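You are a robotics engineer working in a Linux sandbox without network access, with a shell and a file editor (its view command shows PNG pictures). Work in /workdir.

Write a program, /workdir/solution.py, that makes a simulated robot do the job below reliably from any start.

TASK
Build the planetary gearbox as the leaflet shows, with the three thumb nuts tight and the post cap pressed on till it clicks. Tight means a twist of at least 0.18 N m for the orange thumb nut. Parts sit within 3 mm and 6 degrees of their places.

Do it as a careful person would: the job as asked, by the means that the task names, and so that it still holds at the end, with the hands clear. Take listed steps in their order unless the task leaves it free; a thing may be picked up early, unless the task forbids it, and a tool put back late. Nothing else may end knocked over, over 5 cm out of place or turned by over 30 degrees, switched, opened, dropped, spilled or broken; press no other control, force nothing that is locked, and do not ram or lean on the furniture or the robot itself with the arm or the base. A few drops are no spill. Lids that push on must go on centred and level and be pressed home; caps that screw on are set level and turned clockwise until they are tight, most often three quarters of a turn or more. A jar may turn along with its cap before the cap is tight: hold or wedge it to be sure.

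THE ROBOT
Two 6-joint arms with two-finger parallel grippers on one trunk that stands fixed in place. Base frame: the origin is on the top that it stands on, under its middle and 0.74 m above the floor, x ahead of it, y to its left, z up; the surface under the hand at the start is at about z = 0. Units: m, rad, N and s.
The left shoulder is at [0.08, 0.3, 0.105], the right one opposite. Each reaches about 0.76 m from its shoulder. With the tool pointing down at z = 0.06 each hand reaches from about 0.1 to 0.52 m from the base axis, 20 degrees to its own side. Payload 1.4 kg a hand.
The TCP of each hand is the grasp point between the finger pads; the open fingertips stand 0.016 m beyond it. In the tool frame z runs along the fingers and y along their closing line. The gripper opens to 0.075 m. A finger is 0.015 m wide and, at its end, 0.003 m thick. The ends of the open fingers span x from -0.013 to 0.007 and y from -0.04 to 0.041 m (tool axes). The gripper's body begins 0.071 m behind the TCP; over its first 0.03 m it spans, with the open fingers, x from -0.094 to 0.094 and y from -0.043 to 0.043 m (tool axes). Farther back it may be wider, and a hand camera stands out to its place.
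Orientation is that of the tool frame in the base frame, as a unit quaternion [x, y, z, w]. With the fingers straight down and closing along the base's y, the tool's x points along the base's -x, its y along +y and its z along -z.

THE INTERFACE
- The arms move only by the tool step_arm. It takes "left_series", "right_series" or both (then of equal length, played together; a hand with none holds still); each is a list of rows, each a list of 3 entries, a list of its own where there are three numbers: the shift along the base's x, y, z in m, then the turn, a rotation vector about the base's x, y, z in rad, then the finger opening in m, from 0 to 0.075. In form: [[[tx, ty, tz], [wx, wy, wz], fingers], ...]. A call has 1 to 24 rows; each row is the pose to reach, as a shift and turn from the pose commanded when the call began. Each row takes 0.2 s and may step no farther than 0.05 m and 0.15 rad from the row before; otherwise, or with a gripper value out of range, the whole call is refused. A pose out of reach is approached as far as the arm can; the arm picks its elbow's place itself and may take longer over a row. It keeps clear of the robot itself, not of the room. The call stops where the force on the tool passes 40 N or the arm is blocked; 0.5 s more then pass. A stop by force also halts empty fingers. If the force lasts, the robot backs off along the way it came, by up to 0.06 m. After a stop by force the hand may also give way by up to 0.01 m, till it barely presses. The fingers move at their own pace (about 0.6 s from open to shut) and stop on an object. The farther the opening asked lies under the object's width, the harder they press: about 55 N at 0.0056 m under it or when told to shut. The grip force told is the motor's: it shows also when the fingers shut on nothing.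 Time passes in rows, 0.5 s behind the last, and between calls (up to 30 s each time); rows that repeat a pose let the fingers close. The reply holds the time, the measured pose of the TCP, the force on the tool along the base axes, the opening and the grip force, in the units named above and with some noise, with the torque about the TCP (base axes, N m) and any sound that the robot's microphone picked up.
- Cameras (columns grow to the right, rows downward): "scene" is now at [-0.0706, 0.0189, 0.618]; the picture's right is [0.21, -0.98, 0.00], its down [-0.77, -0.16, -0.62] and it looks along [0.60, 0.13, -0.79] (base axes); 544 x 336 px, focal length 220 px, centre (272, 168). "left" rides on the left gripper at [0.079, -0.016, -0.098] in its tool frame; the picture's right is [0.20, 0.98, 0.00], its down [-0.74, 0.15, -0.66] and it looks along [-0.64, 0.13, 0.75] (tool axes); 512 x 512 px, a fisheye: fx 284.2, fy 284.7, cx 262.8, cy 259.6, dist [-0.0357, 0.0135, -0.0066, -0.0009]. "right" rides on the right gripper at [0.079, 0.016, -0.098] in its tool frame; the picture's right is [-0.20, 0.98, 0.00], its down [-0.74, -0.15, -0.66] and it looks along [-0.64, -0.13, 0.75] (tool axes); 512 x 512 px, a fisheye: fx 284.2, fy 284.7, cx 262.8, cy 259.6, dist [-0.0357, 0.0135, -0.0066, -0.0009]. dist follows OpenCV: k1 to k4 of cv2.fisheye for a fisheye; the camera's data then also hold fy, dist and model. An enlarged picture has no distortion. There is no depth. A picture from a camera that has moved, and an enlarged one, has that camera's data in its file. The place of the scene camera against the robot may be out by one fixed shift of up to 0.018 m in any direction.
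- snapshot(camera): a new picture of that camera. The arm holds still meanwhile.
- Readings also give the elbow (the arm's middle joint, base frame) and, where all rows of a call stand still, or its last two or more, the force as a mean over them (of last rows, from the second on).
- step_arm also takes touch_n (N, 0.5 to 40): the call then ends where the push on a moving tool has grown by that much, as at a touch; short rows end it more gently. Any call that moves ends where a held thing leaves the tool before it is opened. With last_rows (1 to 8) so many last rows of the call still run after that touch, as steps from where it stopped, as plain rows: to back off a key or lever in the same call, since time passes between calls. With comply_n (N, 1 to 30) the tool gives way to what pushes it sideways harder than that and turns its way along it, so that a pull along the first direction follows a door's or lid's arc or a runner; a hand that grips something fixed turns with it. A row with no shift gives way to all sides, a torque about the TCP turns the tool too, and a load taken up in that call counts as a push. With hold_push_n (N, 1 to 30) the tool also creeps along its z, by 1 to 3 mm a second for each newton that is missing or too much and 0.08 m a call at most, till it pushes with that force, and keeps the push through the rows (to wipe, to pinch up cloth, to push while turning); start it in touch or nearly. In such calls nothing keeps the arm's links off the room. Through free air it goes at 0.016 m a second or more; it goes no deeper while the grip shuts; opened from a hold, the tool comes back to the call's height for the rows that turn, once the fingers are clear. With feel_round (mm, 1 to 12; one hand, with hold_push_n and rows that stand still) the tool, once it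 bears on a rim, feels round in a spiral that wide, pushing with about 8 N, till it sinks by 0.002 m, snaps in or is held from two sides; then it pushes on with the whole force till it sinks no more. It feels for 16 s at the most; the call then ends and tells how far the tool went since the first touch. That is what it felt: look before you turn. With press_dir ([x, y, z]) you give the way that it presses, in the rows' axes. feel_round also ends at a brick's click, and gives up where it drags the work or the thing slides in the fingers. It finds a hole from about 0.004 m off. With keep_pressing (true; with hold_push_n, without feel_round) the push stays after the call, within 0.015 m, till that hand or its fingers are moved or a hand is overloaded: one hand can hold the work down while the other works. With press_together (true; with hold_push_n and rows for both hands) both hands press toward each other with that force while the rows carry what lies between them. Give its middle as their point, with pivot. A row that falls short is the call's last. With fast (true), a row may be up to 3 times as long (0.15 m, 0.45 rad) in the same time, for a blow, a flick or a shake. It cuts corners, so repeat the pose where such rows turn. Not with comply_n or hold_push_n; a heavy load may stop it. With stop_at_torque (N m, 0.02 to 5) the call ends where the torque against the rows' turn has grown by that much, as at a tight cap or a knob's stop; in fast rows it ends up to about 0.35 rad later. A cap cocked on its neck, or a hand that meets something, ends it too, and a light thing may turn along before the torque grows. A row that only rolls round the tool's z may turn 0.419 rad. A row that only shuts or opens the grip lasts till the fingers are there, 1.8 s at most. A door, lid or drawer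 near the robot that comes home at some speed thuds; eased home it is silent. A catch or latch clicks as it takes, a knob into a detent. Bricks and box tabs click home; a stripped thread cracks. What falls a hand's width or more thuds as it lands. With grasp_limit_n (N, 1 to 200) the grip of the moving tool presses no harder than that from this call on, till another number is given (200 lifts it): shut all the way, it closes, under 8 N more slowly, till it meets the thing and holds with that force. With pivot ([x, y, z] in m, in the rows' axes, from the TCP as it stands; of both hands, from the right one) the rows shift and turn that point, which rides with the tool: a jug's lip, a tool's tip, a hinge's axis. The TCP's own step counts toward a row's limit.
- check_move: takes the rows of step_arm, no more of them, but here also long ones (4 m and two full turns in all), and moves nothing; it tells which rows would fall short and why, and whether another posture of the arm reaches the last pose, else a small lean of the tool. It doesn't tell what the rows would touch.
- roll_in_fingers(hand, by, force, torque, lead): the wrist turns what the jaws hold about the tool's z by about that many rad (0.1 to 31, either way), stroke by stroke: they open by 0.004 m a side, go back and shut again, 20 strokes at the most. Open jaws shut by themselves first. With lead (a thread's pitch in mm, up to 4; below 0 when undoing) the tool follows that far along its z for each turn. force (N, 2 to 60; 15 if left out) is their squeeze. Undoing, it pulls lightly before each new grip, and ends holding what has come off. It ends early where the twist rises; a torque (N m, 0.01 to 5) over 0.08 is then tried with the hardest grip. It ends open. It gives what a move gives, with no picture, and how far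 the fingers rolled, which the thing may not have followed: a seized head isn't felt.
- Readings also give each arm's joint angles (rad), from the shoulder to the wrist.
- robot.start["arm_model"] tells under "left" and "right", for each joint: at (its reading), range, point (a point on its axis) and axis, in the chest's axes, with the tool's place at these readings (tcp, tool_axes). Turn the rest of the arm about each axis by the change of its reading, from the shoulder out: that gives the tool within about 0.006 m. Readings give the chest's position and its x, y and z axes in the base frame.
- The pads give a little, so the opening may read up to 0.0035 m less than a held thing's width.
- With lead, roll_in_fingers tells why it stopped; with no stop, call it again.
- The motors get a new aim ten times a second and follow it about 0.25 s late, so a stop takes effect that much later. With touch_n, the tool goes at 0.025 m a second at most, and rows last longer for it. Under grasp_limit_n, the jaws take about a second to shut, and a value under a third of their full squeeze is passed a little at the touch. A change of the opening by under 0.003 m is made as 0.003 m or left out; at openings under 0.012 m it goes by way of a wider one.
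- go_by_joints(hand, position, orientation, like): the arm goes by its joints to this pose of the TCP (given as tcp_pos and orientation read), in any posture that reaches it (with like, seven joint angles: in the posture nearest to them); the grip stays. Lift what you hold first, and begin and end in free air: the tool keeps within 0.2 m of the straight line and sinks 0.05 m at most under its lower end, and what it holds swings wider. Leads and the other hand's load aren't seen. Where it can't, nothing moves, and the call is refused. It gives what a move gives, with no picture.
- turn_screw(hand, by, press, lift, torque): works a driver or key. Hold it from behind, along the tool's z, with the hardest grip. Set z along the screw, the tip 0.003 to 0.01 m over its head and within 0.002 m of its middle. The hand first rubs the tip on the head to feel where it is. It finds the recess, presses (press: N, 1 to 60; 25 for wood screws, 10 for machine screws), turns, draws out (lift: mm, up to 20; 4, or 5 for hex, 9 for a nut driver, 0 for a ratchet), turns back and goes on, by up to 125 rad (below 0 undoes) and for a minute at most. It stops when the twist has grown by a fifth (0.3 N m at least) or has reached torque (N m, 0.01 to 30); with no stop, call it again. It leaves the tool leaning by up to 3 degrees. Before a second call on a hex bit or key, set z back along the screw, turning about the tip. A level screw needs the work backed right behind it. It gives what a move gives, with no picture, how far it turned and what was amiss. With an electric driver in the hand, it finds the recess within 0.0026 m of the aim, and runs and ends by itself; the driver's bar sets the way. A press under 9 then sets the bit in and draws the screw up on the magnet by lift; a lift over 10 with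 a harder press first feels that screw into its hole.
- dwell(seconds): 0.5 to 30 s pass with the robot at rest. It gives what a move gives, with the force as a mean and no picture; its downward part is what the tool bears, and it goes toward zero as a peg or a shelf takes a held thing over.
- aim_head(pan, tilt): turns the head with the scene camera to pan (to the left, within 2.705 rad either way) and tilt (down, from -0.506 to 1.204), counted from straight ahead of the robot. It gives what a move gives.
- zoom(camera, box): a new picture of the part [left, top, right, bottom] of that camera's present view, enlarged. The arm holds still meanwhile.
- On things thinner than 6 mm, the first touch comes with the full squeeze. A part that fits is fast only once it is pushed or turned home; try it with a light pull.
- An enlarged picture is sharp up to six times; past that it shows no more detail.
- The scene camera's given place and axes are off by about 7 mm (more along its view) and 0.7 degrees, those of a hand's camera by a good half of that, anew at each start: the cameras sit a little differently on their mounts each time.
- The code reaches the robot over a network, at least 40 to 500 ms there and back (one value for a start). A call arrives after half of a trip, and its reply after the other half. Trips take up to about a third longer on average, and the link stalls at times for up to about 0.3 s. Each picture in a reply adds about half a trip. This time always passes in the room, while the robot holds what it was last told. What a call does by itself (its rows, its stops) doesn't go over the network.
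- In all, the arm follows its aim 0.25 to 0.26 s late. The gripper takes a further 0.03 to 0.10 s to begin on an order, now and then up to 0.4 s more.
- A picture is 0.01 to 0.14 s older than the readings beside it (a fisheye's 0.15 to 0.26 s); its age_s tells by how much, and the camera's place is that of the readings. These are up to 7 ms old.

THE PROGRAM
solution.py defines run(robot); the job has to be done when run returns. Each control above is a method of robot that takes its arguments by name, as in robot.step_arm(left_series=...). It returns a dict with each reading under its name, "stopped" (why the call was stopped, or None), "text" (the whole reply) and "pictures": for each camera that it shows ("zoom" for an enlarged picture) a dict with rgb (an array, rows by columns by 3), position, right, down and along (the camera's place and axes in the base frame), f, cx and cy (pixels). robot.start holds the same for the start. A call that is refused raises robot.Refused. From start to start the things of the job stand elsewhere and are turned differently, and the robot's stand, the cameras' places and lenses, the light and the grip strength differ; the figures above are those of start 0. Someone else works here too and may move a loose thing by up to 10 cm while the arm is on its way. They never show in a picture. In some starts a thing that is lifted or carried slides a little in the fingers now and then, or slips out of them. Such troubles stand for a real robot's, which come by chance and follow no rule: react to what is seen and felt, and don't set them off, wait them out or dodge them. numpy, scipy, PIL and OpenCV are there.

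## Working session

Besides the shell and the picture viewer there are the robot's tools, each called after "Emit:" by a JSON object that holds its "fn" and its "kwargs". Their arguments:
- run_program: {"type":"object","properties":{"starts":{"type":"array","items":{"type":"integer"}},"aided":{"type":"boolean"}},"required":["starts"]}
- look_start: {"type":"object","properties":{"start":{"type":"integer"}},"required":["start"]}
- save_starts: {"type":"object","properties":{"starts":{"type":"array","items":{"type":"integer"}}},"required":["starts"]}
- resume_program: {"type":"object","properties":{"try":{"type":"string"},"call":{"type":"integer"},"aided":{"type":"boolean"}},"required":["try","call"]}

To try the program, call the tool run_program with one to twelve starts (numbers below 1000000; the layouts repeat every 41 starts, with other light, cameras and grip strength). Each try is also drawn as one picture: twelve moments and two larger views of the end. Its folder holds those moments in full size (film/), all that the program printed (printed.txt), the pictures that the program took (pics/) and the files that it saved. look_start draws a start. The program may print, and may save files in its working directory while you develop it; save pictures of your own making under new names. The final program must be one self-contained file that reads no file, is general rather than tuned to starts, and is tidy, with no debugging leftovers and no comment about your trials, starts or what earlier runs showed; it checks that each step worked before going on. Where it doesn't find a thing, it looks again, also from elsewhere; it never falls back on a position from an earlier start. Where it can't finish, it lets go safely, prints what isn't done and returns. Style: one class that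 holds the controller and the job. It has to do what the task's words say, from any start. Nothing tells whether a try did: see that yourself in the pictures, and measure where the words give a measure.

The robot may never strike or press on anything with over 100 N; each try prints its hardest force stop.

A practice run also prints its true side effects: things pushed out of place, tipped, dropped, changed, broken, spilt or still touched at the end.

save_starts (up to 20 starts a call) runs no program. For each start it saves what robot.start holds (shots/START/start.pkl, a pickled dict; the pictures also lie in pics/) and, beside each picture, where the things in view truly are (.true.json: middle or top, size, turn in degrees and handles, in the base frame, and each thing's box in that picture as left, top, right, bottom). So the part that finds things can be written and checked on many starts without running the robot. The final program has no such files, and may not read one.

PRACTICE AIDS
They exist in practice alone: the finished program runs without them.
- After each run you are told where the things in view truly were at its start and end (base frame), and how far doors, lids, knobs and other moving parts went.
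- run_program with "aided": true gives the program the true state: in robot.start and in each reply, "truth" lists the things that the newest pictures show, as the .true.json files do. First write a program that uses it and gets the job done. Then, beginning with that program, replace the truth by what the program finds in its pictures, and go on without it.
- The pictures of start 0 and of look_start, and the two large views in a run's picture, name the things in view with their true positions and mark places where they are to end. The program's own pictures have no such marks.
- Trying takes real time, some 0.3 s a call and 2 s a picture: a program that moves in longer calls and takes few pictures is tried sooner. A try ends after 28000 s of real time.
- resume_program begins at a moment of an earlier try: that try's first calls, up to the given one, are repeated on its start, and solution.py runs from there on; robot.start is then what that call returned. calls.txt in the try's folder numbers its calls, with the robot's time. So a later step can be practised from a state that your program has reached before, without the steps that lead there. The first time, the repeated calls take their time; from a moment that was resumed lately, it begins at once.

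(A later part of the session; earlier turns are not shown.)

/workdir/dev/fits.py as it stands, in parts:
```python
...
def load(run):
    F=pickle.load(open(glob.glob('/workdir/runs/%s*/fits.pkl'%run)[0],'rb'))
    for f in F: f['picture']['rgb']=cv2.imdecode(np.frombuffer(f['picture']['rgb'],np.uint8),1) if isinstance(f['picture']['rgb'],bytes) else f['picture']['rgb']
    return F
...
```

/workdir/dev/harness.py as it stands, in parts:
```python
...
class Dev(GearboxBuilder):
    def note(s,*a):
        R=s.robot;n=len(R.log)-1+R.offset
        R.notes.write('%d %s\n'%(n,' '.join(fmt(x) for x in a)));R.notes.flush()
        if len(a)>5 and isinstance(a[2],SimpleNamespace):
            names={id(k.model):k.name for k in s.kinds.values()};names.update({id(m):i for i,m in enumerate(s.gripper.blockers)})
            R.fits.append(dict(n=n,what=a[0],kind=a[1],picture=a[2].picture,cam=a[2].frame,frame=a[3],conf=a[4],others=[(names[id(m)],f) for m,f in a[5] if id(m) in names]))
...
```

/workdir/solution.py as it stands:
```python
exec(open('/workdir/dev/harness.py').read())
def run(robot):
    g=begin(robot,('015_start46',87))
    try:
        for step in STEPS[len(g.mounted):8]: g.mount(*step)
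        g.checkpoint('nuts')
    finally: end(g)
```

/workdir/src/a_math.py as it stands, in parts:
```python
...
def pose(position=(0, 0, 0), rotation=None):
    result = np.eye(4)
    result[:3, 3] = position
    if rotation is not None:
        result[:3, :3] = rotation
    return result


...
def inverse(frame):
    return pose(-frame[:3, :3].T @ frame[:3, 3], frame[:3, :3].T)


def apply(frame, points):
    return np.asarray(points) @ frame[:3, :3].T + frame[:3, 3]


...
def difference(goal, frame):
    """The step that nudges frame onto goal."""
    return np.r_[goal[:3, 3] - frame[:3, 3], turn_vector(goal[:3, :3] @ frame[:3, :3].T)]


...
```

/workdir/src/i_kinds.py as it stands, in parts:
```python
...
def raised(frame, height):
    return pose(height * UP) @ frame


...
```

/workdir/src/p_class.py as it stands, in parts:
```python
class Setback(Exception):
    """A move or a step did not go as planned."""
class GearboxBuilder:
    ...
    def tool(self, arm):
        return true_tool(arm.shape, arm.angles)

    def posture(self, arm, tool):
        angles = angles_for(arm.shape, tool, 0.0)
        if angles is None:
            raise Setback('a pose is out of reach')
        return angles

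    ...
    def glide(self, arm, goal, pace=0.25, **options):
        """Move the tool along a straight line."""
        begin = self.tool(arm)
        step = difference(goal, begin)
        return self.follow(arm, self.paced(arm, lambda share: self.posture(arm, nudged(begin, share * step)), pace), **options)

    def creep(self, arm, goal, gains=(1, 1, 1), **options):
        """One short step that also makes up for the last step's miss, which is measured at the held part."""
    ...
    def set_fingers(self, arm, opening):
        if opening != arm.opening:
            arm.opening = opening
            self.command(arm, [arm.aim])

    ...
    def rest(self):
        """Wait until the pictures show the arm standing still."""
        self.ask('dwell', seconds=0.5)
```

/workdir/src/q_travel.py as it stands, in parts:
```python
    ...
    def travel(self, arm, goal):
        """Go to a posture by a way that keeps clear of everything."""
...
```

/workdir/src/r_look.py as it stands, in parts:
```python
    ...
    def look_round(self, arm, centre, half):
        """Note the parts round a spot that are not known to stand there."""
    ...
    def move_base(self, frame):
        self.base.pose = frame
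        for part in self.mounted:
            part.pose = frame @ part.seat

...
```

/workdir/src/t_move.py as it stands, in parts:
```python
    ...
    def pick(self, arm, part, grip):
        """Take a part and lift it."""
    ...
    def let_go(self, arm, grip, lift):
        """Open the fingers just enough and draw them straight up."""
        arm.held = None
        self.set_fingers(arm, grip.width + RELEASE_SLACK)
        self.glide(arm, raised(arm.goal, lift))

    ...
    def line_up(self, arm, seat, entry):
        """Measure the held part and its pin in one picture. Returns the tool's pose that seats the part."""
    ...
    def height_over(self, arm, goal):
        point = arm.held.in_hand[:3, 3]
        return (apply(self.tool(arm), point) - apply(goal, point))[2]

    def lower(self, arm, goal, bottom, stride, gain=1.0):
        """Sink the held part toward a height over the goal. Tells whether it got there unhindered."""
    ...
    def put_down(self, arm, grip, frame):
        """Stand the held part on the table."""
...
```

```bash
cd /workdir; cat src/r_look.py src/s_plan.py src/t_move.py dev/harness.py dev/fits.py dev/lg.py
```

```text
    # ------------------------------------------------------------ finding the parts

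    def fingers(self, arm):
        """The fingers as bodies that block the camera's view."""
        return [(model, self.tool(arm) @ pose((0, side * arm.width / 2, 0)))
                for model, side in zip(self.gripper.blockers, (1, -1))]

    def blockers(self, arm, without=None):
        """All that is known to block a hand camera's view."""
        held = [] if arm.held in (None, without) else [(arm.held.kind.model, self.tool(arm) @ arm.held.in_hand)]
        return self.fingers(arm) + held + self.bodies(without)

    def examine(self, arm, kind, guess, part=None):
        """Look closely where a part is thought to stand. Returns its pose, or None if it is not there."""
        view = self.view(arm, apply(guess, kind.height / 2 * UP), max(0.05, kind.radius + 0.02))
        others = self.blockers(arm, part)
        floor = floor_map(view, arm.tint, guess[:3, 3], kind.radius + 0.07, 1.2 * MM, others)
        found = [frame for score, frame in sightings(floor, kind) if score > 0.3 and apart(frame, guess) < 0.03]
        if not found:
            return None
        score, frame = slide(view, kind.model, [found[0] @ trial for trial in kind.trials], others, 0.009)
        frame, confirmed = fit_pose([view], kind.model, frame, (0.01, 0.01, 0, 0, 0, 0.2), others, (7, 4, 3, 2, 2))
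        self.note('examine', kind.name, view, frame, confirmed, others, score)
        return frame if confirmed > 0.35 else None

    def lacking(self, kind):
        """How many parts of a kind are not accounted for."""
        known = [self.base, *self.mounted, *self.loose, *[arm.held for arm in self.arms.values()]]
        return max(1, [step[0] for step in STEPS].count(kind.name)) - sum(part is not None and part.kind is kind for part in known)

    def look_round(self, arm, centre, half):
        """Note the parts round a spot that are not known to stand there."""
        floor = floor_map(self.view(arm), arm.tint, centre, half, 1.5 * MM, self.blockers(arm) + self.fixtures())
        kinds = [kind for kind in self.kinds.values() if self.lacking(kind) > 0 or any(part.kind is kind for part in self.loose)]
        guesses = [(score, guess, kind) for kind in kinds for score, guess in sightings(floor, kind)
                   if score > (0.35 if self.lacking(kind) > 0 else 0.55) and -0.12 < guess[0, 3] < self.mat.far + 0.05
                   and guess[1, 3] < self.mat.left + 0.1]
        for _, guess, kind in sorted(guesses, key=lambda entry: -entry[0] - 3 * entry[2].radius):
            middle = apply(guess, kind.dots.mean(0) * (1, 1, 0))
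            if room_in(relief(self.bodies(), middle, 0.02, 2 * MM), middle[None]) < 0.006:
                continue
            frame = self.examine(arm, kind, guess)
            if frame is None:
                continue
            part = SimpleNamespace(kind=kind, pose=frame, seat=None, in_hand=None)
            if kind.name == 'base':
                self.base = part
                self.move_base(frame)
                continue
            if self.lacking(kind) <= 0:
                for other in [other for other in self.loose if other.kind is kind and apart(other.pose, frame) < 0.13]:
                    self.confirm(arm, other)
            self.loose.append(part)

    def confirm(self, arm, part):
        """Measure a loose part anew, and forget it if it is gone. Tells whether it is there."""
        frame = self.examine(arm, part.kind, part.pose, part)
        if frame is None:
            self.loose = [other for other in self.loose if other is not part]
        else:
            part.pose = copy_like(part.kind, frame, part.pose)
        return frame is not None

    def move_base(self, frame):
        self.base.pose = frame
        for part in self.mounted:
            part.pose = frame @ part.seat

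    def search(self, done, near=None):
        """Look over the table from ever new places, first round a spot if one is given, until done() holds."""
        mat = self.mat
        spots = table_spots(-0.05, mat.far + 0.04, mat.right - 0.07, mat.left + 0.09)
        worth = np.where(spots[:, 0] > 0.08, 1.0, 0.3)
        if near is not None:
            worth = worth * (1 + 30 * np.exp(-np.sum((spots - near)[:, :2] ** 2, 1) / 0.1 ** 2))
        for side, farthest in (('left', 0.38), ('left', 0.42), ('right', 0.38), ('left', 0.32)):
            arm, unseen = self.arms[side], worth.copy()
            if done() or (side == 'right' and mat.right > -0.1):
                continue
            self.prepare(arm)
            postures, shown = self.lookouts(arm, spots, farthest)
            while not done() and len(postures) and (shown @ unseen).max() > 0.5:
                best = np.argmax(shown @ unseen)
                unseen[shown[best]] = 0
                with suppress(Setback):
                    self.travel(arm, postures[best])
                    self.rest()
                    self.look_round(arm, spots[shown[best]].mean(0), 0.27)
        return done()

    def prepare(self, arm):
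        """Measure an arm before it is first used."""
        if arm.tint is None:
            self.calibrate(arm)

    # ------------------------------------------------------------ choosing grips

    def strain(self, arm, tool, opening, land, lift, least):
        """How awkward it is to bring the opened hand straight down by lift to a pose; infinite if it cannot be done."""
        postures = [angles_for(arm.shape, raised(tool, height), 0.05) for height in (0, lift)]
        if postures[0] is None or postures[1] is None:
            return np.inf
        room = room_in(land, apply(tool, hand_points(self.gripper, opening)))
        if room < least:
            return np.inf
        gap = min(self.room_gap(arm, angles) for angles in postures)
        if gap < 0.004:
            return np.inf
        joints = min(joint_room(arm.shape, angles) for angles in postures)
        tried = sum(np.linalg.norm(difference(tool, other) * (40, 40, 40, 3, 3, 3)) < 1 for other in self.spoilt)
        shortfalls = np.clip([1 - room / (least + 3 * MM), 1 - gap / 0.035, 1 - joints / 0.2], 0, 1)
        return 2.5 * np.sum(shortfalls ** 2) + 0.15 * abs(postures[0][5]) + 0.4 * abs(postures[0][4]) + 2 * tried

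    def pick_strains(self, arm, part, frame, wanted=None):
        """The strain of each grip on a part that stands in this pose."""
        land = relief(self.bodies(part) + self.fixtures() + [(part.kind.model, frame)], frame[:3, 3], 0.2, MM)
        return np.array([np.inf if wanted is not None and not wanted[number] else
                         self.strain(arm, frame @ grip.tool, grip.width + PICK_SLACK, land, PICK_LIFT, 2.5 * MM) + grip.cost
                         for number, grip in enumerate(part.kind.grips)])

    def seat_strains(self, arm, kind, seat):
        """The strain of each grip (rows) at each copy of a seat (columns)."""
        land, known = relief(self.bodies(), seat[:3, 3], 0.2, MM), {}
        strains = np.zeros((len(kind.grips), len(copies(kind, seat))))
        for column, frame in enumerate(copies(kind, seat)):
            for row, grip in enumerate(kind.grips):
                tool = frame @ grip.tool
                key = tuple(np.rint(tool[:3].ravel() * 2000).astype(int))
                if key not in known:
                    known[key] = self.strain(arm, tool, grip.width + RELEASE_SLACK, land, CLEAR_HEIGHT - seat[2, 3], MM)
                strains[row, column] = known[key]
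        return strains

    def plan_move(self, part, seat):
        """An arm, a grip and a goal for a part: its seat, or a free spot from where it can be taken to its seat."""
        kind, options = part.kind, []
        picks = {side: self.pick_strains(arm, part, part.pose) for side, arm in self.arms.items()}
        seats = {side: self.seat_strains(arm, kind, seat) for side, arm in self.arms.items()}
        hurdle = {side: 1.5 * (arm.tint is None) + 0.3 * (side == 'right') for side, arm in self.arms.items()}
        for side, arm in self.arms.items():
            strains = picks[side][:, None] + seats[side]
            row, column = np.unravel_index(np.argmin(strains), strains.shape)
            options.append((strains[row, column] + hurdle[side], arm, kind.grips[row], copies(kind, seat)[column]))
        if min(option[0] for option in options) > RELAY_STRAIN + 1.5:
            for frame in self.free_spots(part):
                onward = min((self.pick_strains(arm, part, frame, seats[side].min(1) < np.inf) + seats[side].min(1)).min()
                             + hurdle[side] for side, arm in self.arms.items())
                for side, arm in self.arms.items() if onward < np.inf else ():
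                    strains = picks[side] + self.pick_strains(arm, part, frame, picks[side] < np.inf)
                    options.append((0.6 * strains.min() + hurdle[side] + onward + RELAY_STRAIN, arm,
                                    kind.grips[np.argmin(strains)], frame))
        strain, arm, grip, goal = min(options, key=lambda option: option[0])
        self.note('plan', kind.name, arm.side, strain, goal)
        if strain == np.inf:
            raise Setback('no hand can take the %s to its place' % kind.name)
        return arm, grip, goal

    def free_spots(self, part, count=16):
        """Some poses on the mat in which a part stands clear of all else."""
        mat, land = self.mat, relief(self.bodies(part) + self.fixtures(), (0.3, 0.15), 0.6, 3 * MM)
        frames = [upright(self.random.uniform(max(mat.near - 0.03, 0.15), mat.far - 0.06),
                          self.random.uniform(mat.right + 0.04, mat.left - 0.06), 0, self.random.uniform(0, FULL))
                  for _ in range(600)]
        rooms = [min(room_in(land, apply(frame, part.kind.dots[::9]) * (1, 1, 0)), 0.03) for frame in frames]
        merits = [room - 0.04 * abs(apart(frame, self.base.pose) - 0.16) - 0.03 * apart(frame, part.pose)
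                  for room, frame in zip(rooms, frames)]
        return [frames[number] for number in np.argsort(merits)[::-1][:4 * count:4] if rooms[number] > 0.008]

    # ------------------------------------------------------------ picking and placing

    def pick(self, arm, part, grip):
        """Take a part and lift it."""
        kind, planned = part.kind, part.pose
        self.travel(arm, self.posture(arm, raised(planned @ grip.tool, PICK_LIFT)))
        self.set_fingers(arm, OPEN)
        self.rest()
        there = self.confirm(arm, part)
        self.look_round(arm, planned[:3, 3], 0.18)
        if not there or np.linalg.norm(difference(part.pose, planned) * (1, 1, 1, 0, 0, 0.03)) > 0.005:
            raise Setback('the %s is not where it was' % kind.name)
        tool = part.pose @ grip.tool
        land = relief(self.bodies() + self.fixtures(), planned[:3, 3], 0.2, MM)
        if self.strain(arm, tool, grip.width + PICK_SLACK, land, 0, 1.5 * MM) == np.inf:
            raise Setback('there is no room for the fingers at the %s' % kind.name)
        self.set_fingers(arm, grip.width + PICK_SLACK)
        self.glide(arm, raised(tool, kind.height + 0.008))
        self.glide(arm, raised(tool, 0.009))
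        for height in (0.006, 0.003, 0.001, 0):
            self.creep(arm, raised(tool, height))
        self.note('at pick', kind.name, difference(self.tool(arm), tool))
        self.set_fingers(arm, 0.0)
        self.note('width', kind.name, arm.width - grip.width)
        if not -0.005 < arm.width - grip.width < 0.002:
            self.let_go(arm, grip, PICK_LIFT)
            raise Setback('the grip on the %s failed' % kind.name)
        part.in_hand = inverse(self.tool(arm)) @ part.pose
        part.in_hand[1, 3] = inverse(grip.tool)[1, 3]
        arm.held, self.loose = part, [other for other in self.loose if other is not part]
        self.glide(arm, raised(tool, PICK_LIFT))

    def let_go(self, arm, grip, lift):
        """Open the fingers just enough and draw them straight up."""
        arm.held = None
        self.set_fingers(arm, grip.width + RELEASE_SLACK)
        self.glide(arm, raised(arm.goal, lift))

    def measure_held(self, arm, view):
        """Refine how the held part sits in the fingers."""
        part, tool = arm.held, self.tool(arm)
        others = self.blockers(arm, part)
        frame, confirmed = fit_pose([view], part.kind.model, tool @ part.in_hand, (0.002, 0.002, 0.001, 0.05, 0.05, 0.05), others)
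        self.note('held', part.kind.name, view, frame, confirmed, others, difference(frame, tool @ part.in_hand))
        if confirmed < 0.25:
            raise Setback('the %s is not in the fingers as it was' % part.kind.name)
        part.in_hand = inverse(tool) @ frame

    def measure_base(self, arm):
        """Refine the base's pose from where the hand is. Returns the pose as it shows from here."""
        base = self.base
        view = self.view(arm, apply(base.pose, (0, 0, 0.04)), 0.1)
        others = self.blockers(arm, base)
        frame, confirmed = fit_pose([view], base.kind.model, base.pose, (0.004, 0.004, 0.0005, 0.002, 0.002, 0.03), others)
        self.note('base', 'base', view, frame, confirmed, others, difference(frame, base.pose))
        if confirmed < 0.25:
            raise Setback('the base is not where it was')
        self.move_base(upright(*frame[:2, 3], 0, yaw_of(frame)))
        return frame

    def line_up(self, arm, seat, entry):
        """Measure the held part and its pin in one picture. Returns the tool's pose that seats the part."""
        part = arm.held
        self.rest()
        base = self.measure_base(arm)
        tip = apply(base @ seat, (entry - seat[2, 3]) * UP)
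        view = self.view(arm, (tip + apply(self.tool(arm) @ part.in_hand, part.kind.height / 2 * UP)) / 2,
                         max(0.04, part.kind.radius + 0.015))
        self.measure_held(arm, view)
        others = self.blockers(arm, self.base)
        fine, confirmed = fit_pose([view], self.base.kind.model, base, (0.0005, 0.0005, 0, 0, 0, 0.002), others, (5, 3, 2, 2))
        self.note('fine', 'base', view, fine, confirmed, others, difference(fine, base))
        if part.kind.name == 'planet':
            carrier = self.mounted[1]
            others = self.blockers(arm, carrier)
            frame, confirmed = fit_pose([view], carrier.kind.model, fine @ carrier.seat, (0.0004, 0.0004, 0, 0, 0, 0.05), others)
            self.note('carrier', 'carrier', view, frame, confirmed, others, difference(frame, fine @ carrier.seat))
            carrier.seat = inverse(fine) @ frame
            swing = wrapped(yaw_of(carrier.seat), FULL / 3)
            seat = upright(*carrier.seat[:2, 3], 0, swing) @ seat @ upright(0, 0, 0, -3 * swing)
        return fine @ copy_like(part.kind, seat, inverse(fine) @ self.tool(arm) @ part.in_hand) @ inverse(part.in_hand)

    def height_over(self, arm, goal):
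        point = arm.held.in_hand[:3, 3]
        return (apply(self.tool(arm), point) - apply(goal, point))[2]

    def lower(self, arm, goal, bottom, stride, gain=1.0):
        """Sink the held part toward a height over the goal. Tells whether it got there unhindered."""
        top = (arm.goal[:3, 3] - goal[:3, 3])[2]
        for height in np.linspace(top, bottom, int(np.ceil((top - bottom) / stride)) + 1)[1:]:
            lag = self.height_over(arm, arm.goal)
            reply = self.creep(arm, raised(goal, height), (gain, gain, 0.5 * (lag < 0.8 * MM)))
            point = pose(arm.held.in_hand[:3, 3])
            self.note('lower', height, difference(self.tool(arm) @ point, arm.goal @ point), reply[arm.side + '_wrist_force'])
            if self.height_over(arm, arm.goal) > 2.2 * MM:
                return False
        return True

    def insert(self, arm, seat, entry):
        """Thread the held part onto its pin and lower it to its seat. Returns the tool's pose there."""
        rise = entry - seat[2, 3]
        goal = self.base.pose @ seat @ inverse(arm.held.in_hand)
        self.travel(arm, self.posture(arm, raised(goal, CLEAR_HEIGHT - seat[2, 3])))
        for _ in range(4):
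            goal = self.line_up(arm, seat, entry)
            if self.height_over(arm, goal) > rise + 0.03:
                self.glide(arm, raised(goal, self.height_over(arm, goal) - 0.005))
                self.glide(arm, raised(goal, rise + 0.022))
                goal = self.line_up(arm, seat, entry)
            self.glide(arm, raised(goal, rise + 0.008), 0.15)
            if self.lower(arm, goal, rise - 0.004, 2 * MM):
                if arm.held.kind.name in ('nut', 'cap'):
                    return goal
                if self.lower(arm, goal, min(0.018, rise - 0.006), 7 * MM, 0.4):
                    self.lower(arm, goal, -0.3 * MM, 2.5 * MM, 0.4)
                if self.height_over(arm, goal) < 2.5 * MM:
                    return goal
            self.note('jam', self.height_over(arm, goal))
            self.glide(arm, raised(goal, rise + 0.02), 0.15)
        raise Setback('the %s does not go onto its pin' % arm.held.kind.name)

    def put_down(self, arm, grip, frame):
        """Stand the held part on the table."""
        part = arm.held
        self.travel(arm, self.posture(arm, raised(frame @ inverse(part.in_hand), PICK_LIFT)))
        self.rest()
        self.measure_held(arm, self.view(arm, apply(self.tool(arm) @ part.in_hand, part.kind.height / 2 * UP),
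                                         max(0.04, part.kind.radius + 0.015)))
        goal = frame @ inverse(part.in_hand)
        self.glide(arm, raised(goal, 0.006))
        self.lower(arm, goal, -0.5 * MM, 2 * MM)
        self.let_go(arm, grip, PICK_LIFT)
        part.pose = frame
        self.loose.append(part)

    def mount(self, name, place, height, entry):
        """One step of the leaflet."""
        kind, seat, entry = self.kinds[name], upright(*np.multiply(place, MM), height * MM), entry * MM
        for _ in range(8):
            if not self.search(lambda: any(part.kind is kind for part in self.loose), self.lost_at):
                raise Setback('the %s is not to be found' % name)
            part = min((part for part in self.loose if part.kind is kind), key=lambda part: apart(part.pose, self.base.pose))
            arm, grip, goal = self.plan_move(part, self.base.pose @ seat)
            if arm.tint is None:
                self.prepare(arm)
                continue
            try:
                self.pick(arm, part, grip)
            except Setback as setback:
                print(setback)
                self.glide(arm, raised(self.tool(arm), 0.03))
                self.set_fingers(arm, OPEN)
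                self.rest()
                self.look_round(arm, part.pose[:3, 3], 0.18)
                continue
            if goal[2, 3] < MM:
                self.put_down(arm, grip, goal)
                continue
            part.seat = inverse(self.base.pose) @ goal
            goal = self.insert(arm, part.seat, entry)
            if name in ('nut', 'cap'):
                self.finish(arm, grip, goal, entry - seat[2, 3])
            self.let_go(arm, grip, CLEAR_HEIGHT - seat[2, 3] - self.height_over(arm, goal))
            self.mounted.append(part)
            self.move_base(self.base.pose)
            return
        raise Setback('the %s could not be mounted' % name)
exec(open('/workdir/dev/lib.py').read())
from rec import Rec
np.set_printoptions(precision=1,suppress=True,linewidth=220)
def fmt(x):
    if isinstance(x,np.ndarray) and x.shape==(4,4): return '(%.1f %.1f %.1f y%.1f t%.1f)'%(*x[:3,3]*1e3,np.degrees(yaw_of(x)),np.degrees(tilt_of(x)))
    if isinstance(x,np.ndarray) and x.shape==(6,): return '[%.1f %.1f %.1f|%.1f %.1f %.1f]'%(*x[:3]*1e3,*np.degrees(x[3:]))
    if isinstance(x,(float,np.floating)): return '%.4g'%x
    if isinstance(x,SimpleNamespace) or (isinstance(x,list) and x and isinstance(x[0],tuple)): return ''
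    return str(x)
class Dev(GearboxBuilder):
    def note(s,*a):
        R=s.robot;n=len(R.log)-1+R.offset
        R.notes.write('%d %s\n'%(n,' '.join(fmt(x) for x in a)));R.notes.flush()
        if len(a)>5 and isinstance(a[2],SimpleNamespace):
            names={id(k.model):k.name for k in s.kinds.values()};names.update({id(m):i for i,m in enumerate(s.gripper.blockers)})
            R.fits.append(dict(n=n,what=a[0],kind=a[1],picture=a[2].picture,cam=a[2].frame,frame=a[3],conf=a[4],others=[(names[id(m)],f) for m,f in a[5] if id(m) in names]))
    def state(s):
        import copy
        def P(p): return None if p is None else {**vars(p),'kind':p.kind.name}
        return copy.deepcopy(dict(arms={k:{**vars(a),'held':P(a.held)} for k,a in s.arms.items()},mat=s.mat,base=P(s.base),loose=[P(p) for p in s.loose],mounted=[P(p) for p in s.mounted],grid_shift=s.grid_shift,random=s.random))
    def restore(s,d):
        def P(p): return None if p is None else SimpleNamespace(**{**p,'kind':s.kinds[p['kind']]})
        s.arms={k:SimpleNamespace(**{**vars(s.arms[k]),**a,'held':P(a['held'])}) for k,a in d['arms'].items()}
        s.mat,s.grid_shift,s.random=d['mat'],d['grid_shift'],d['random'];s.base=P(d['base']);s.loose=[P(p) for p in d['loose']];s.mounted=[P(p) for p in d['mounted']]
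    def checkpoint(s,label):
        R=s.robot;n=len(R.log)-1+R.offset;R.states[n]=s.state();s.note('CHECKPOINT',label,'t=',R.log[-1][2].get('t'))
    def mount(s,*step):
        s.checkpoint(step[0]);return super().mount(*step)
def begin(robot,resume=None):
    R=Rec(robot);R.offset=0;R.notes=open('notes.txt','w');R.fits=[];R.states={}
    if resume:
        R.offset=resume[1];d=pickle.load(open('/workdir/runs/%s/states.pkl'%resume[0],'rb'));R.start=d['start'];g=Dev(R);g.restore(d[resume[1]])
        R.states={k:v for k,v in d.items() if k!='start' and k<=resume[1]}
    else: g=Dev(R)
    return g
def end(g):
    R=g.robot
    for f in R.fits:
        if 'rgb' in f['picture'] and not isinstance(f['picture']['rgb'],bytes): f['picture']={**f['picture'],'rgb':cv2.imencode('.png',f['picture']['rgb'])[1].tobytes()}
    pickle.dump(R.fits,open('fits.pkl','wb'));pickle.dump({'start':R.start,**R.states},open('states.pkl','wb'))
    pickle.dump([(fn,kw,{k:v for k,v in r.items() if k!='pictures'}) for fn,kw,r in R.log],open('log.pkl','wb'))
exec(open('/workdir/dev/lib.py').read())
from mont import monta
def load(run):
    F=pickle.load(open(glob.glob('/workdir/runs/%s*/fits.pkl'%run)[0],'rb'))
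    for f in F: f['picture']['rgb']=cv2.imdecode(np.frombuffer(f['picture']['rgb'],np.uint8),1) if isinstance(f['picture']['rgb'],bytes) else f['picture']['rgb']
    return F
K=make_kinds();G=make_gripper()
def others_of(f): return [(G.blockers[n] if isinstance(n,int) else K[n].model,p) for n,p in f['others']]
def draw(f,frame=None,im=None,col=(255,0,255)):
    v=make_view(f['picture'],f['cam']);m=K[f['kind']].model;frame=f['frame'] if frame is None else frame
    im=np.uint8(255*(f['picture']['rgb']/255.)**0.75) if im is None else im
    idx,_=visible_edges(v,m,frame,others_of(f),350)
    for x,y in np.rint(pixels_of(v,apply(frame,m.points[idx]))).astype(int): im[y:y+2,x:x+2]=col
    return im
if __name__=='__main__':
    F=load(sys.argv[1]);ims=[];lab=[]
    for n in map(int,sys.argv[2].split(',')):
        fs=[f for f in F if f['n']==n];im=None
        for f,c in zip(fs,[(255,0,255),(0,255,0),(255,255,0)]): im=draw(f,im=im,col=c)
        ims.append(im[::-1,::-1]);lab.append('%d '%n+' '.join('%s %.2f'%(f['what'],f['conf']) for f in fs))
    monta(ims,cols=int(sys.argv[3]) if len(sys.argv)>3 else 3,labels=lab,scale=float(sys.argv[4]) if len(sys.argv)>4 else 1)
import pickle,sys,glob
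L=pickle.load(open(glob.glob('/workdir/runs/%s*/log.pkl'%sys.argv[1])[0],'rb'))
keep=('t:','left_tcp_pos','left_ori','left_wrist','left_mom','left_width','left_finger','left_joint a','left_elbow','right_','chest','head','left joints','right joints','left_mean')
for i,(fn,kw,r) in enumerate(L):
    extra=[l for l in r.get('text','').splitlines() if not l.startswith(keep) and 'picture' not in l]
    if extra and i and fn not in('zoom','snapshot'): print(i,fn,' | '.join(extra)[:400])
```

```bash
cd /workdir; python - <<'E'
import re
s=open('src/t_move.py').read()
a=s.index('    def lower(');b=s.index('    def put_down(')
new='''    def lower(self, arm, goal, bottom, stride, gain, limit):
        """Sink the held part to a height over the goal, unless it lags behind by limit. Tells whether it got there."""
        height = (arm.goal[:3, 3] - goal[:3, 3])[2]
        while self.height_over(arm, goal) > bottom + 0.8 * MM:
            lag = self.height_over(arm, arm.goal)
            if lag > limit:
                return False
            height -= min(stride, limit + 1.5 * MM - lag if lag > MM else stride, max(self.height_over(arm, goal) - bottom, MM))
            reply = self.creep(arm, raised(goal, height), (gain, gain, 0.5 * (lag < 0.8 * MM)))
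            point = pose(arm.held.in_hand[:3, 3])
            self.note('lower', self.height_over(arm, goal), difference(self.tool(arm) @ point, arm.goal @ point), reply[arm.side + '_wrist_force'], reply['text'].count('click'))
        return True

    def insert(self, arm, seat, entry):
        """Thread the held part onto its pin and lower it to its seat. Returns the tool's pose there."""
        rise = entry - seat[2, 3]
        goal = self.base.pose @ seat @ inverse(arm.held.in_hand)
        self.travel(arm, self.posture(arm, raised(goal, CLEAR_HEIGHT - seat[2, 3])))
        for _ in range(4):
            goal = self.line_up(arm, seat, entry)
            if self.height_over(arm, goal) > rise + 0.03:
                self.glide(arm, raised(goal, self.height_over(arm, goal) - 0.005))
                self.glide(arm, raised(goal, rise + 0.022))
                goal = self.line_up(arm, seat, entry)
            self.glide(arm, raised(goal, rise + 0.008), 0.15)
            if self.lower(arm, goal, rise - 0.003, 2 * MM, 1.0, 2.5 * MM):
                if arm.held.kind.name in ('nut', 'cap'):
                    return goal
                if self.lower(arm, goal, min(0.018, rise - 0.006), 7 * MM, 0.4, 7 * MM):
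                    self.lower(arm, goal, -2 * MM, 2.5 * MM, 0.4, 7 * MM if arm.held.kind.name == 'bearing' else 3 * MM)
                if self.height_over(arm, goal) < 2.5 * MM:
                    return goal
            self.note('jam', self.height_over(arm, goal))
            self.glide(arm, raised(goal, rise + 0.02), 0.15)
        raise Setback('the %s does not go onto its pin' % arm.held.kind.name)

'''
s=s[:a]+new+s[b:]
s=s.replace("self.lower(arm, goal, -0.5 * MM, 2 * MM)","self.lower(arm, goal, -1.5 * MM, 2 * MM, 1.0, 1.5 * MM)")
open('src/t_move.py','w').write(s)
E
```

```text
(no output)
```

Emit:
{"fn": "resume_program", "kwargs": {"try": "015_start46", "call": 87, "aided": true}}

```text
start 46: the program crashed; ended at 276 s after 116 calls; force stops 0; side effects: none; picture: runs/018_start46/film.png
truly, at the start (base frame, m): gearbox base middle [0.31, 0.195, 0.045], turned -98.0 degrees; sealed bearing middle [0.291, 0.45, 0.005], turned 103.0 degrees; planet carrier middle [0.169, 0.268, 0.016], turned -108.0 degrees; ring gear middle [0.411, 0.421, 0.024], turned 86.0 degrees; planet gear middle [0.307, 0.54, 0.014], turned -11.0 degrees; planet gear middle [0.245, 0.394, 0.014], turned 166.0 degrees; planet gear middle [0.121, 0.505, 0.014], turned -114.0 degrees; sun gear middle [0.467, 0.211, 0.025], turned 153.0 degrees; three-armed cover middle [0.388, -0.064, 0.004], turned 157.0 degrees; hand crank middle [0.267, 0.019, 0.018], turned 103.0 degrees; orange thumb nut middle [0.26, -0.042, 0.008], turned -13.0 degrees; orange thumb nut middle [0.078, 0.158, 0.008], turned -107.0 degrees; orange thumb nut middle [0.452, 0.126, 0.008], turned 13.0 degrees; post cap middle [0.435, 0.296, 0.008], turned 36.0 degrees; yellow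 fuse middle [0.395, -0.248, 0.017], turned -90.0 degrees; radio module middle [0.445, -0.248, 0.024], turned -90.0 degrees
truly, at the end (base frame, m): gearbox base middle [0.31, 0.195, 0.045], turned -98.0 degrees; planet carrier middle [0.305, 0.202, 0.035], turned 142.0 degrees; ring gear middle [0.398, 0.421, 0.025], turned 97.0 degrees; planet gear middle [0.307, 0.54, 0.014], turned -11.0 degrees; planet gear middle [0.245, 0.394, 0.014], turned 166.0 degrees; planet gear middle [0.121, 0.505, 0.014], turned -114.0 degrees; sun gear middle [0.467, 0.211, 0.025], turned 153.0 degrees; three-armed cover middle [0.388, -0.064, 0.004], turned 157.0 degrees; hand crank middle [0.267, 0.019, 0.018], turned 103.0 degrees; orange thumb nut middle [0.26, -0.042, 0.008], turned -13.0 degrees; orange thumb nut middle [0.078, 0.158, 0.008], turned -107.0 degrees; orange thumb nut middle [0.452, 0.126, 0.008], turned 13.0 degrees; post cap middle [0.435, 0.296, 0.008], turned 36.0 degrees; plug-in relay middle [0.295, -0.248, 0.019], turned -90.0 degrees; red fuse middle [0.245, -0.248, 0.017], turned -90.0 degrees; terminal plug middle [0.195, -0.248, 0.019], turned -90.0 degrees
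Traceback (most recent call last):
  File "solution.py", line 5, in run
    for step in STEPS[len(g.mounted):8]: g.mount(*step)
                                         ~~~~~~~^^^^^^^
  File "<string>", line 28, in mount
  File "/tmp/built_3720.py", line 1556, in mount
    goal = self.insert(arm, part.seat, entry)
  File "/tmp/built_3720.py", line 1499, in insert
    self.travel(arm, self.posture(arm, raised(goal, CLEAR_HEIGHT - seat[2, 3])))
    ~~~~~~~~~~~^^^^^^^^^^^^^^^^^^^^^^^^^^^^^^^^^^^^^^^^^^^^^^^^^^^^^^^^^^^^^^^^^
  File "/tmp/built_3720.py", line 1132, in travel
    self.swing(arm, *best[1], goal)
    ~~~~~~~~~~^^^^^^^^^^^^^^^^^^^^^
  File "/tmp/built_3720.py", line 1041, in swing
    return self.follow(arm, self.paced(arm, along_path([arm.angles, *corners])))
           ~~~~~~~~~~~^^^^^^^^^^^^^^^^^^^^^^^^^^^^^^^^^^^^^^^^^^^^^^^^^^^^^^^^^^
  File "/tmp/built_3720.py", line 1025, in follow
    return self.command(arm, aims, **options)
           ~~~~~~~~~~~~^^^^^^^^^^^^^^^^^^^^^^
  File "/tmp/built_3720.py", line 1009, in command
    raise Setback('the %s slipped out of the fingers' % name)
<run_path>.Setback: the ring slipped out of the fingers
```

```bash
cd /workdir; cat runs/018_start46/notes.txt; python dev/lg.py 018
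```

```text
87 CHECKPOINT bearing t= 124.9
87 plan bearing left 0.04967 (301.6 197.1 10.0 y-68.3 t0.0)
90 examine bearing  (292.2 451.2 0.0 y0.7 t0.0) 0.7236  0.736
98 at pick bearing [-0.3 0.1 -0.6|-0.2 0.1 -0.2]
99 width bearing -0.0013
103 base base  (301.8 195.6 0.5 y-98.4 t0.0) 0.6521  [0.2 -1.4 0.5|-0.0 -0.0 -0.2]
104 held bearing  (302.4 196.6 109.3 y-68.1 t0.6) 0.6439  [0.9 -0.2 0.1|-0.2 -1.0 0.0]
104 fine base  (301.8 195.6 0.5 y-98.4 t0.0) 0.7355  [0.1 -0.0 0.0|-0.0 -0.0 0.0]
106 lower 0.08483 [0.7 -0.1 -0.2|-0.0 0.1 -0.0] [-0.1, 0.6, 0.6] 0
107 lower 0.08262 [-0.4 -1.0 -0.4|0.1 0.2 -0.3] [1.8, -0.2, 1.2] 0
108 lower 0.08023 [-1.0 0.6 -0.8|0.1 0.3 -0.0] [1.5, 0.3, 0.1] 0
109 lower 0.07974 [0.1 0.6 0.7|0.1 0.2 0.1] [-0.9, -1.1, 0.5] 0
110 lower 0.07744 [1.0 -0.1 0.4|0.1 0.2 0.1] [0.0, -0.3, 1.0] 0
111 lower 0.07614 [0.2 -0.1 0.6|0.1 0.2 -0.0] [0.8, 0.1, 0.5] 0
112 lower 0.07095 [-0.4 -0.6 2.4|0.1 -0.2 -0.0] [2.1, 0.8, 9.9] 0
113 lower 0.06446 [-0.1 -0.2 2.0|-0.0 -0.4 0.1] [1.7, 0.4, 12.9] 0
114 lower 0.06016 [0.2 0.5 4.2|-0.0 -0.2 0.2] [0.1, 0.5, 12.8] 0
115 lower 0.05547 [0.0 0.0 3.8|-0.0 -0.3 0.2] [2.1, -0.3, 12.1] 0
116 lower 0.05136 [-0.1 0.1 4.4|0.1 -0.3 0.1] [-0.1, 0.1, 13.2] 0
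117 lower 0.04716 [-0.1 0.1 4.3|0.1 -0.3 0.1] [-0.9, 1.0, 13.2] 0
118 lower 0.04257 [-0.1 0.3 3.9|-0.0 -0.3 0.2] [0.5, 0.9, 12.6] 0
119 lower 0.03787 [0.2 0.5 3.8|0.1 -0.4 0.3] [0.0, 0.2, 13.4] 0
120 lower 0.03156 [-0.3 -0.5 2.2|-0.0 -0.4 0.1] [-1.0, 0.9, 13.1] 0
121 lower 0.02595 [-0.3 -0.0 2.9|0.1 -0.1 0.2] [0.1, 1.2, 12.6] 0
122 lower 0.02025 [-0.3 -0.1 2.8|0.1 -0.1 0.2] [1.2, 0.7, 13.0] 0
123 lower 0.01845 [-0.4 -0.2 3.2|0.1 -0.1 0.2] [-0.5, 0.6, 12.8] 0
124 lower 0.01625 [0.0 0.4 3.5|0.1 -0.1 0.3] [0.2, 0.1, 12.2] 0
125 lower 0.01364 [0.1 0.6 3.4|0.0 0.0 0.3] [0.4, 0.4, 12.4] 0
126 lower 0.009436 [0.1 0.5 1.7|0.1 0.1 0.3] [-0.9, 0.9, 12.9] 0
127 lower 0.007832 [-0.0 0.1 2.6|0.1 0.1 0.2] [0.6, 0.6, 13.1] 0
128 lower 0.005225 [-0.5 -0.2 2.5|0.1 0.1 0.2] [0.2, 1.8, 13.3] 0
129 lower 0.002417 [-0.3 -0.4 2.2|0.2 0.2 0.2] [0.3, 0.9, 13.0] 0
130 lower 0.0008192 [-0.1 0.1 3.1|0.2 0.2 0.2] [-0.1, 0.1, 13.1] 0
131 lower -0.001478 [-0.2 0.5 3.3|0.2 0.1 0.3] [0.1, 0.2, 17.5] 0
133 CHECKPOINT carrier t= 184.4
133 plan carrier left 1.607 (301.8 195.6 19.0 y-98.4 t0.0)
137 examine carrier  (177.7 267.2 0.0 y12.6 t0.0) 0.7871  0.7053
145 at pick carrier [0.7 -0.0 0.7|-0.1 0.2 0.3]
146 width carrier -0.0012
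150 base base  (301.6 195.2 0.1 y-98.5 t0.0) 0.7066  [-0.1 -0.4 0.1|-0.0 0.0 -0.1]
151 held carrier  (300.9 196.4 110.1 y-97.6 t0.2) 0.7352  [-0.2 0.8 0.7|0.1 0.0 0.8]
151 fine base  (301.5 195.1 0.1 y-98.5 t0.0) 0.7316  [-0.1 -0.2 0.0|-0.0 0.0 -0.0]
153 lower 0.07455 [0.7 0.6 -1.4|0.3 0.3 0.1] [0.3, -0.3, -0.2] 0
154 lower 0.07424 [0.4 -0.4 0.2|0.3 0.3 -0.1] [1.5, -1.2, 0.2] 0
155 lower 0.0716 [-1.4 -0.2 -0.4|0.4 0.5 -0.3] [2.6, 0.1, 1.1] 0
156 lower 0.07082 [-1.0 1.1 0.8|0.4 0.5 -0.0] [1.2, -1.4, 4.5] 0
157 lower 0.07041 [-1.1 0.8 2.4|0.4 0.5 -0.2] [1.1, -0.3, 8.1] 0
158 lower 0.06964 [-1.2 0.1 3.2|0.5 0.6 -0.2] [-1.0, -0.6, 9.6] 0
158 jam 0.06964
161 base base  (302.3 196.3 0.3 y-98.2 t0.0) 0.7122  [0.6 1.1 0.3|-0.0 -0.0 0.3]
162 held carrier  (300.4 194.7 110.8 y-98.9 t1.2) 0.7197  [0.1 0.2 0.6|1.2 0.3 -0.2]
162 fine base  (302.3 196.2 0.3 y-98.2 t0.0) 0.7087  [-0.0 -0.1 0.0|-0.0 0.0 -0.0]
164 lower 0.07691 [0.1 -0.3 0.9|0.2 0.3 -0.1] [1.2, -1.6, 0.3] 0
165 lower 0.07481 [-0.4 0.1 0.8|0.2 0.3 0.0] [1.6, -1.3, 1.1] 0
166 lower 0.07272 [0.2 0.7 0.7|0.2 0.4 0.1] [1.9, -0.9, 0.9] 0
167 lower 0.07022 [-0.3 0.1 0.2|0.2 0.3 -0.1] [1.5, -1.3, -0.6] 0
168 lower 0.06829 [-0.0 -0.3 0.3|0.2 0.2 -0.1] [0.7, -0.8, -0.1] 0
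169 lower 0.06768 [0.8 -0.3 1.0|0.2 0.1 0.1] [-0.4, 0.7, 1.5] 0
170 lower 0.06 [-0.2 0.6 0.3|0.2 0.2 -0.1] [1.0, -0.3, 1.1] 0
171 lower 0.05336 [-0.3 -0.1 0.7|0.1 0.1 -0.1] [0.0, 0.7, 0.6] 0
172 lower 0.04596 [0.1 -1.0 0.2|0.1 0.1 -0.3] [0.1, 0.4, 0.5] 0
173 lower 0.03927 [0.2 -0.3 0.6|0.1 0.2 -0.1] [0.4, -0.2, 0.9] 0
174 lower 0.03157 [-0.1 -0.1 -0.1|0.1 0.2 -0.1] [0.4, -0.6, 1.1] 0
175 lower 0.02478 [0.3 1.2 0.1|0.1 0.2 -0.1] [-0.3, 0.0, 0.6] 0
176 lower 0.01766 [-0.0 -0.3 -0.3|0.1 0.1 -0.3] [0.9, 0.3, 0.7] 0
177 lower 0.01531 [-0.3 -0.2 -0.1|-0.0 0.1 -0.4] [0.2, 0.5, 0.3] 0
178 lower 0.01263 [-0.4 0.1 -0.3|0.1 0.0 -0.3] [0.3, -0.4, 1.4] 0
179 lower 0.01031 [-0.4 0.5 -0.1|-0.0 0.1 -0.1] [0.7, -0.4, 0.3] 0
180 lower 0.008165 [0.2 0.2 0.2|0.1 0.2 -0.1] [-0.3, 0.0, 1.4] 0
181 lower 0.005262 [0.1 0.2 -0.2|0.1 0.2 -0.1] [0.5, -0.8, 1.0] 0
182 lower 0.003127 [0.6 -0.4 0.2|0.1 0.1 -0.3] [0.3, 0.2, 0.7] 0
183 lower 0.0003519 [-0.2 -0.4 -0.1|0.1 0.1 -0.3] [-0.9, -0.5, 1.5] 0
184 lower -0.0003758 [-0.1 -0.2 1.5|0.1 0.0 -0.4] [0.9, -1.0, 11.3] 0
185 lower -0.0007795 [-0.4 -0.5 2.8|0.1 0.0 -0.4] [-1.3, -0.6, 15.0] 0
186 lower -0.001708 [0.0 0.0 3.1|-0.0 -0.0 -0.3] [-0.6, -0.6, 16.7] 0
188 CHECKPOINT ring t= 252.7
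188 plan ring left 0.2116 (302.3 196.3 10.0 y21.8 t0.0)
192 examine ring  (419.9 422.6 0.0 y85.6 t0.0) 0.6308  0.4739
200 at pick ring [0.7 -0.8 -0.9|-0.1 0.3 -0.3]
201 width ring -0.0005
116 step_arm stopped in row 7 (left hand): the held thing left the tool; the commanded pose is now the measured one
```

View /workdir/runs/018_start46/film.png

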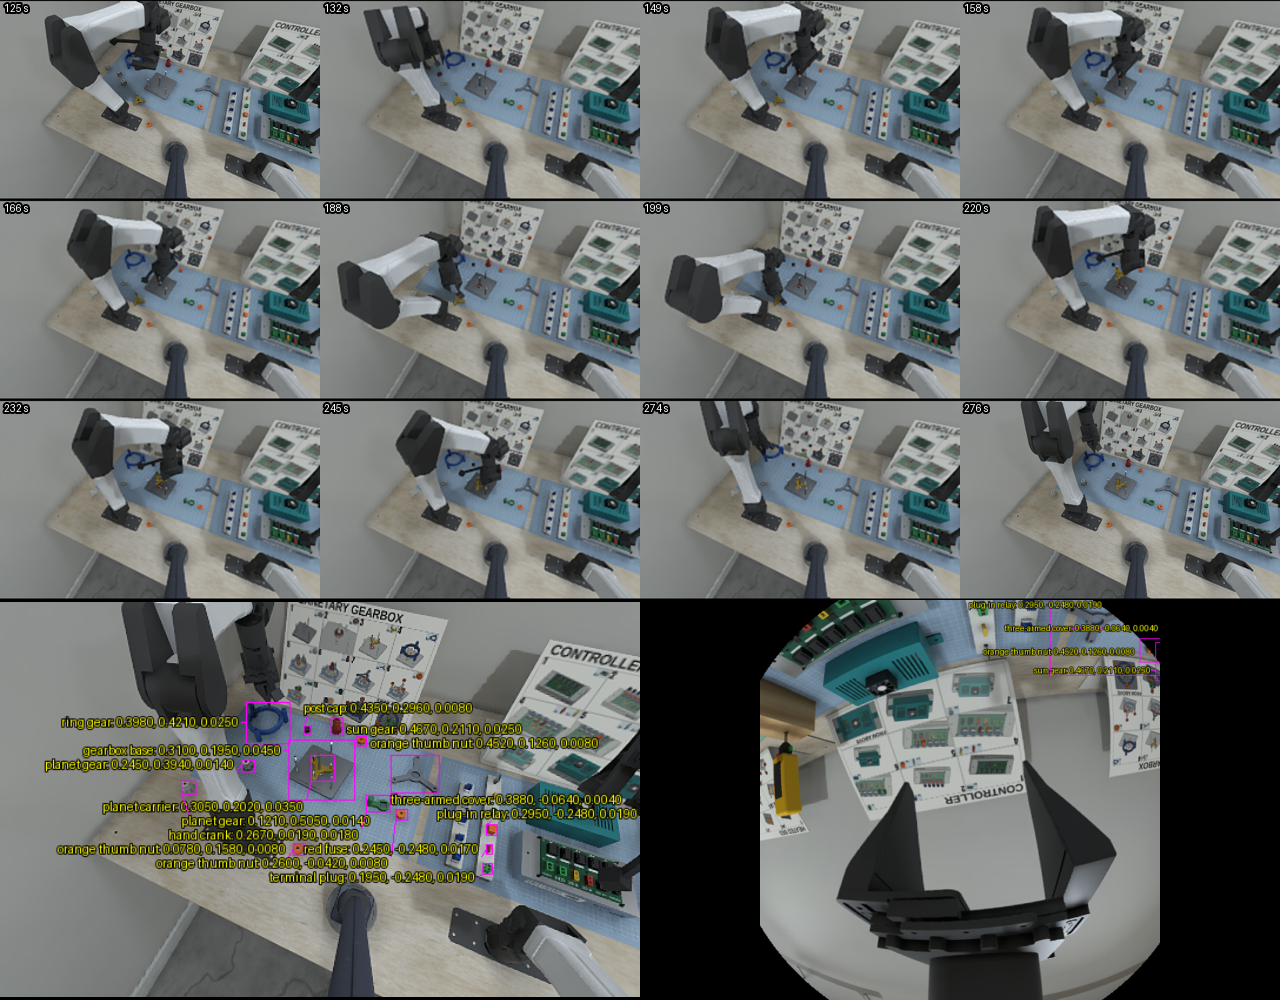

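```bash
cd /workdir; python - <<'E'
import pickle
L=pickle.load(open('runs/018_start46/log.pkl','rb'))
for i in range(110,len(L)):
    fn,kw,r=L[i]
    print(i,fn,len(kw.get('left_series',[])),r.get('t'),r.get('left_tcp_pos'),r.get('left_width'),r.get('left_finger_force'),r.get('left_wrist_force'),r.get('left_moment'))
print(L[-1][2]['text'])
E
ls runs/018_start46 runs/018_start46/film; tail -5 runs/018_start46/calls.txt | cut -c1-300
```

```text
110 step_arm 2 267.2 [0.3751, 0.4472, 0.0433] 0.0246 0.0 [-0.2, -0.4, 0.4] [-0.04, 0.04, 0.03]
111 step_arm 2 268.1 [0.3757, 0.4468, 0.04] 0.0246 0.0 [0.5, 0.0, 1.1] [-0.06, 0.04, 0.0]
112 step_arm 2 269.1 [0.375, 0.4478, 0.0374] 0.0246 0.1 [1.3, -0.1, 0.3] [0.0, 0.05, 0.02]
113 step_arm 2 270.1 [0.3759, 0.4462, 0.0362] 0.0246 0.1 [1.6, 1.0, 0.6] [-0.02, -0.01, 0.02]
114 step_arm 1 271.1 [0.3758, 0.446, 0.0359] 0.0122 60.1 [1.5, 1.5, 1.5] [-0.05, -0.04, 0.02]
115 step_arm 10 273.7 [0.3757, 0.4469, 0.0967] 0.0122 60.0 [-0.1, 0.4, -2.0] [0.03, 0.03, 0.02]
116 step_arm 14 275.7 [0.3706, 0.3661, 0.1381] 0.0 45.7 [1.8, 0.7, 0.7] [0.03, -0.02, 0.0]
t: 275.7
left_tcp_pos: [0.3706, 0.3661, 0.1381]
left_orientation: [-0.336, 0.939, 0.024, 0.071]
left_wrist_force: [1.8, 0.7, 0.7]
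left_moment: [0.03, -0.02, 0.0]
left_width: 0.0
left_finger_force: 45.7
left_joint angles: [-0.237, 0.201, 0.0, 1.536, 1.269, 1.634, 0.447]
left_elbow: [0.131, 0.317, 0.3643]
right_tcp_pos: [0.2728, -0.3008, 0.2501]
right_orientation: [0.0, 0.913, -0.003, 0.408]
right_wrist_force: [-0.4, -1.2, -0.2]
right_moment: [0.0, 0.0, -0.01]
right_width: 0.0751
right_finger_force: 0.0
right_joint angles: [0.003, -0.698, 0.0, 1.941, 1.058, 1.581, 0.0]
right_elbow: [-0.0899, -0.3009, 0.3069]
left joints allow a turn about the tool's z of: [2.618, -1.571]
chest position: [-0.0, -0.0, 0.1051]
chest axes: [[1.0, 0.0, 0.0], [0.0, 1.0, 0.0], [0.0, 0.0, 1.0]]
head pan, tilt: [0.401, 1.049]
stopped in row 7 (left hand): the held thing left the tool; the commanded pose is now the measured one
runs/018_start46:
calls.txt
film
film.png
fits.pkl
log.pkl
notes.txt
pics
printed.txt
solution.py
states.pkl

runs/018_start46/film:
00_125s.png
01_132s.png
02_149s.png
03_158s.png
04_166s.png
05_188s.png
06_199s.png
07_220s.png
08_232s.png
09_245s.png
10_274s.png
11_276s.png
199 269.1 s step_arm
200 270.1 s step_arm
201 271.1 s step_arm
202 273.7 s step_arm
203 275.7 s step_arm
```

```bash
cd /workdir
python - <<'E'
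s=open('src/t_move.py').read()
a=s.index('    def insert(');b=s.index('    def put_down(')
new='''    def steady(self, arm, goal):
        """Bring the held part to a pose, to within half a millimetre across if that can be had."""
        point = arm.held.in_hand[:3, 3]
        for _ in range(6):
            self.creep(arm, goal, (0.7, 0.7, 0.5))
            self.note('steady', difference(self.tool(arm) @ pose(point), goal @ pose(point)))
            if np.linalg.norm((apply(self.tool(arm), point) - apply(goal, point)) * (1, 1, 0.4)) < 0.55 * MM:
                break

    def thread_on(self, arm, goal, rise):
        """Get the held part over the tip of its pin. Tells whether that worked."""
        self.glide(arm, raised(goal, rise + 0.008), 0.15)
        self.creep(arm, raised(goal, rise + 0.005))
        for _ in range(3):
            self.steady(arm, raised(goal, rise + 0.002))
            if self.lower(arm, goal, rise - 0.003, 3 * MM, 0.5, 2.5 * MM):
                return True
            self.creep(arm, raised(goal, rise + 0.005), 0)
        return False

    def insert(self, arm, seat, entry):
        """Thread the held part onto its pin and lower it to its seat. Returns the tool's pose there."""
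        rise = entry - seat[2, 3]
        goal = self.base.pose @ seat @ inverse(arm.held.in_hand)
        self.travel(arm, self.posture(arm, raised(goal, CLEAR_HEIGHT - seat[2, 3])))
        for _ in range(4):
            goal = self.line_up(arm, seat, entry)
            if self.height_over(arm, goal) > rise + 0.03:
                self.glide(arm, raised(goal, self.height_over(arm, goal) - 0.005))
                self.glide(arm, raised(goal, rise + 0.022))
                goal = self.line_up(arm, seat, entry)
            if self.thread_on(arm, goal, rise):
                if arm.held.kind.name in ('nut', 'cap'):
                    return goal
                limit = 7 * MM if arm.held.kind.name == 'bearing' else 3 * MM
                if self.lower(arm, goal, min(0.018, rise - 0.006), 7 * MM, 0.4, limit):
                    self.lower(arm, goal, -2 * MM, 3 * MM, 0.4, limit)
                if self.height_over(arm, goal) < 2 * MM:
                    return goal
            self.note('jam', self.height_over(arm, goal))
            self.glide(arm, raised(goal, rise + 0.02), 0.15)
        raise Setback('the %s does not go onto its pin' % arm.held.kind.name)

'''
s=s[:a]+new+s[b:]
a=s.index("            try:\n                self.pick")
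s=s[:a]+'''            try:
                self.pick(arm, part, grip)
                if goal[2, 3] < MM:
                    self.put_down(arm, grip, goal)
                    continue
                part.seat = inverse(self.base.pose) @ goal
                goal = self.insert(arm, part.seat, entry)
                if name in ('nut', 'cap'):
                    self.finish(arm, grip, goal, entry - seat[2, 3])
                self.let_go(arm, grip, CLEAR_HEIGHT - seat[2, 3] - self.height_over(arm, goal))
            except Setback as setback:
                print(setback)
                if arm.held is not None:
                    raise
                self.glide(arm, raised(self.tool(arm), 0.03))
                self.set_fingers(arm, OPEN)
                self.rest()
                self.look_round(arm, part.pose[:3, 3], 0.18)
                continue
            self.mounted.append(part)
            self.move_base(self.base.pose)
            return
        raise Setback('the %s could not be mounted' % name)
'''
open('src/t_move.py','w').write(s)
E
sed -i "s/('015_start46',87)/('018_start46',188)/" solution.py; cat dev/rec.py
```

```text
import pickle
class Rec:
    """records all calls of the robot"""
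    def __init__(s,robot): s.robot=robot;s.start=robot.start;s.Refused=robot.Refused;s.log=[('start',{},robot.start)];s.tag=None
    def __getattr__(s,fn):
        def f(**kw):
            r=getattr(s.robot,fn)(**kw);s.log.append((fn,dict(kw,tag=s.tag),r));return r
        return f
    def save(s,name='exp.pkl'): pickle.dump(s.log,open(name,'wb'))
```

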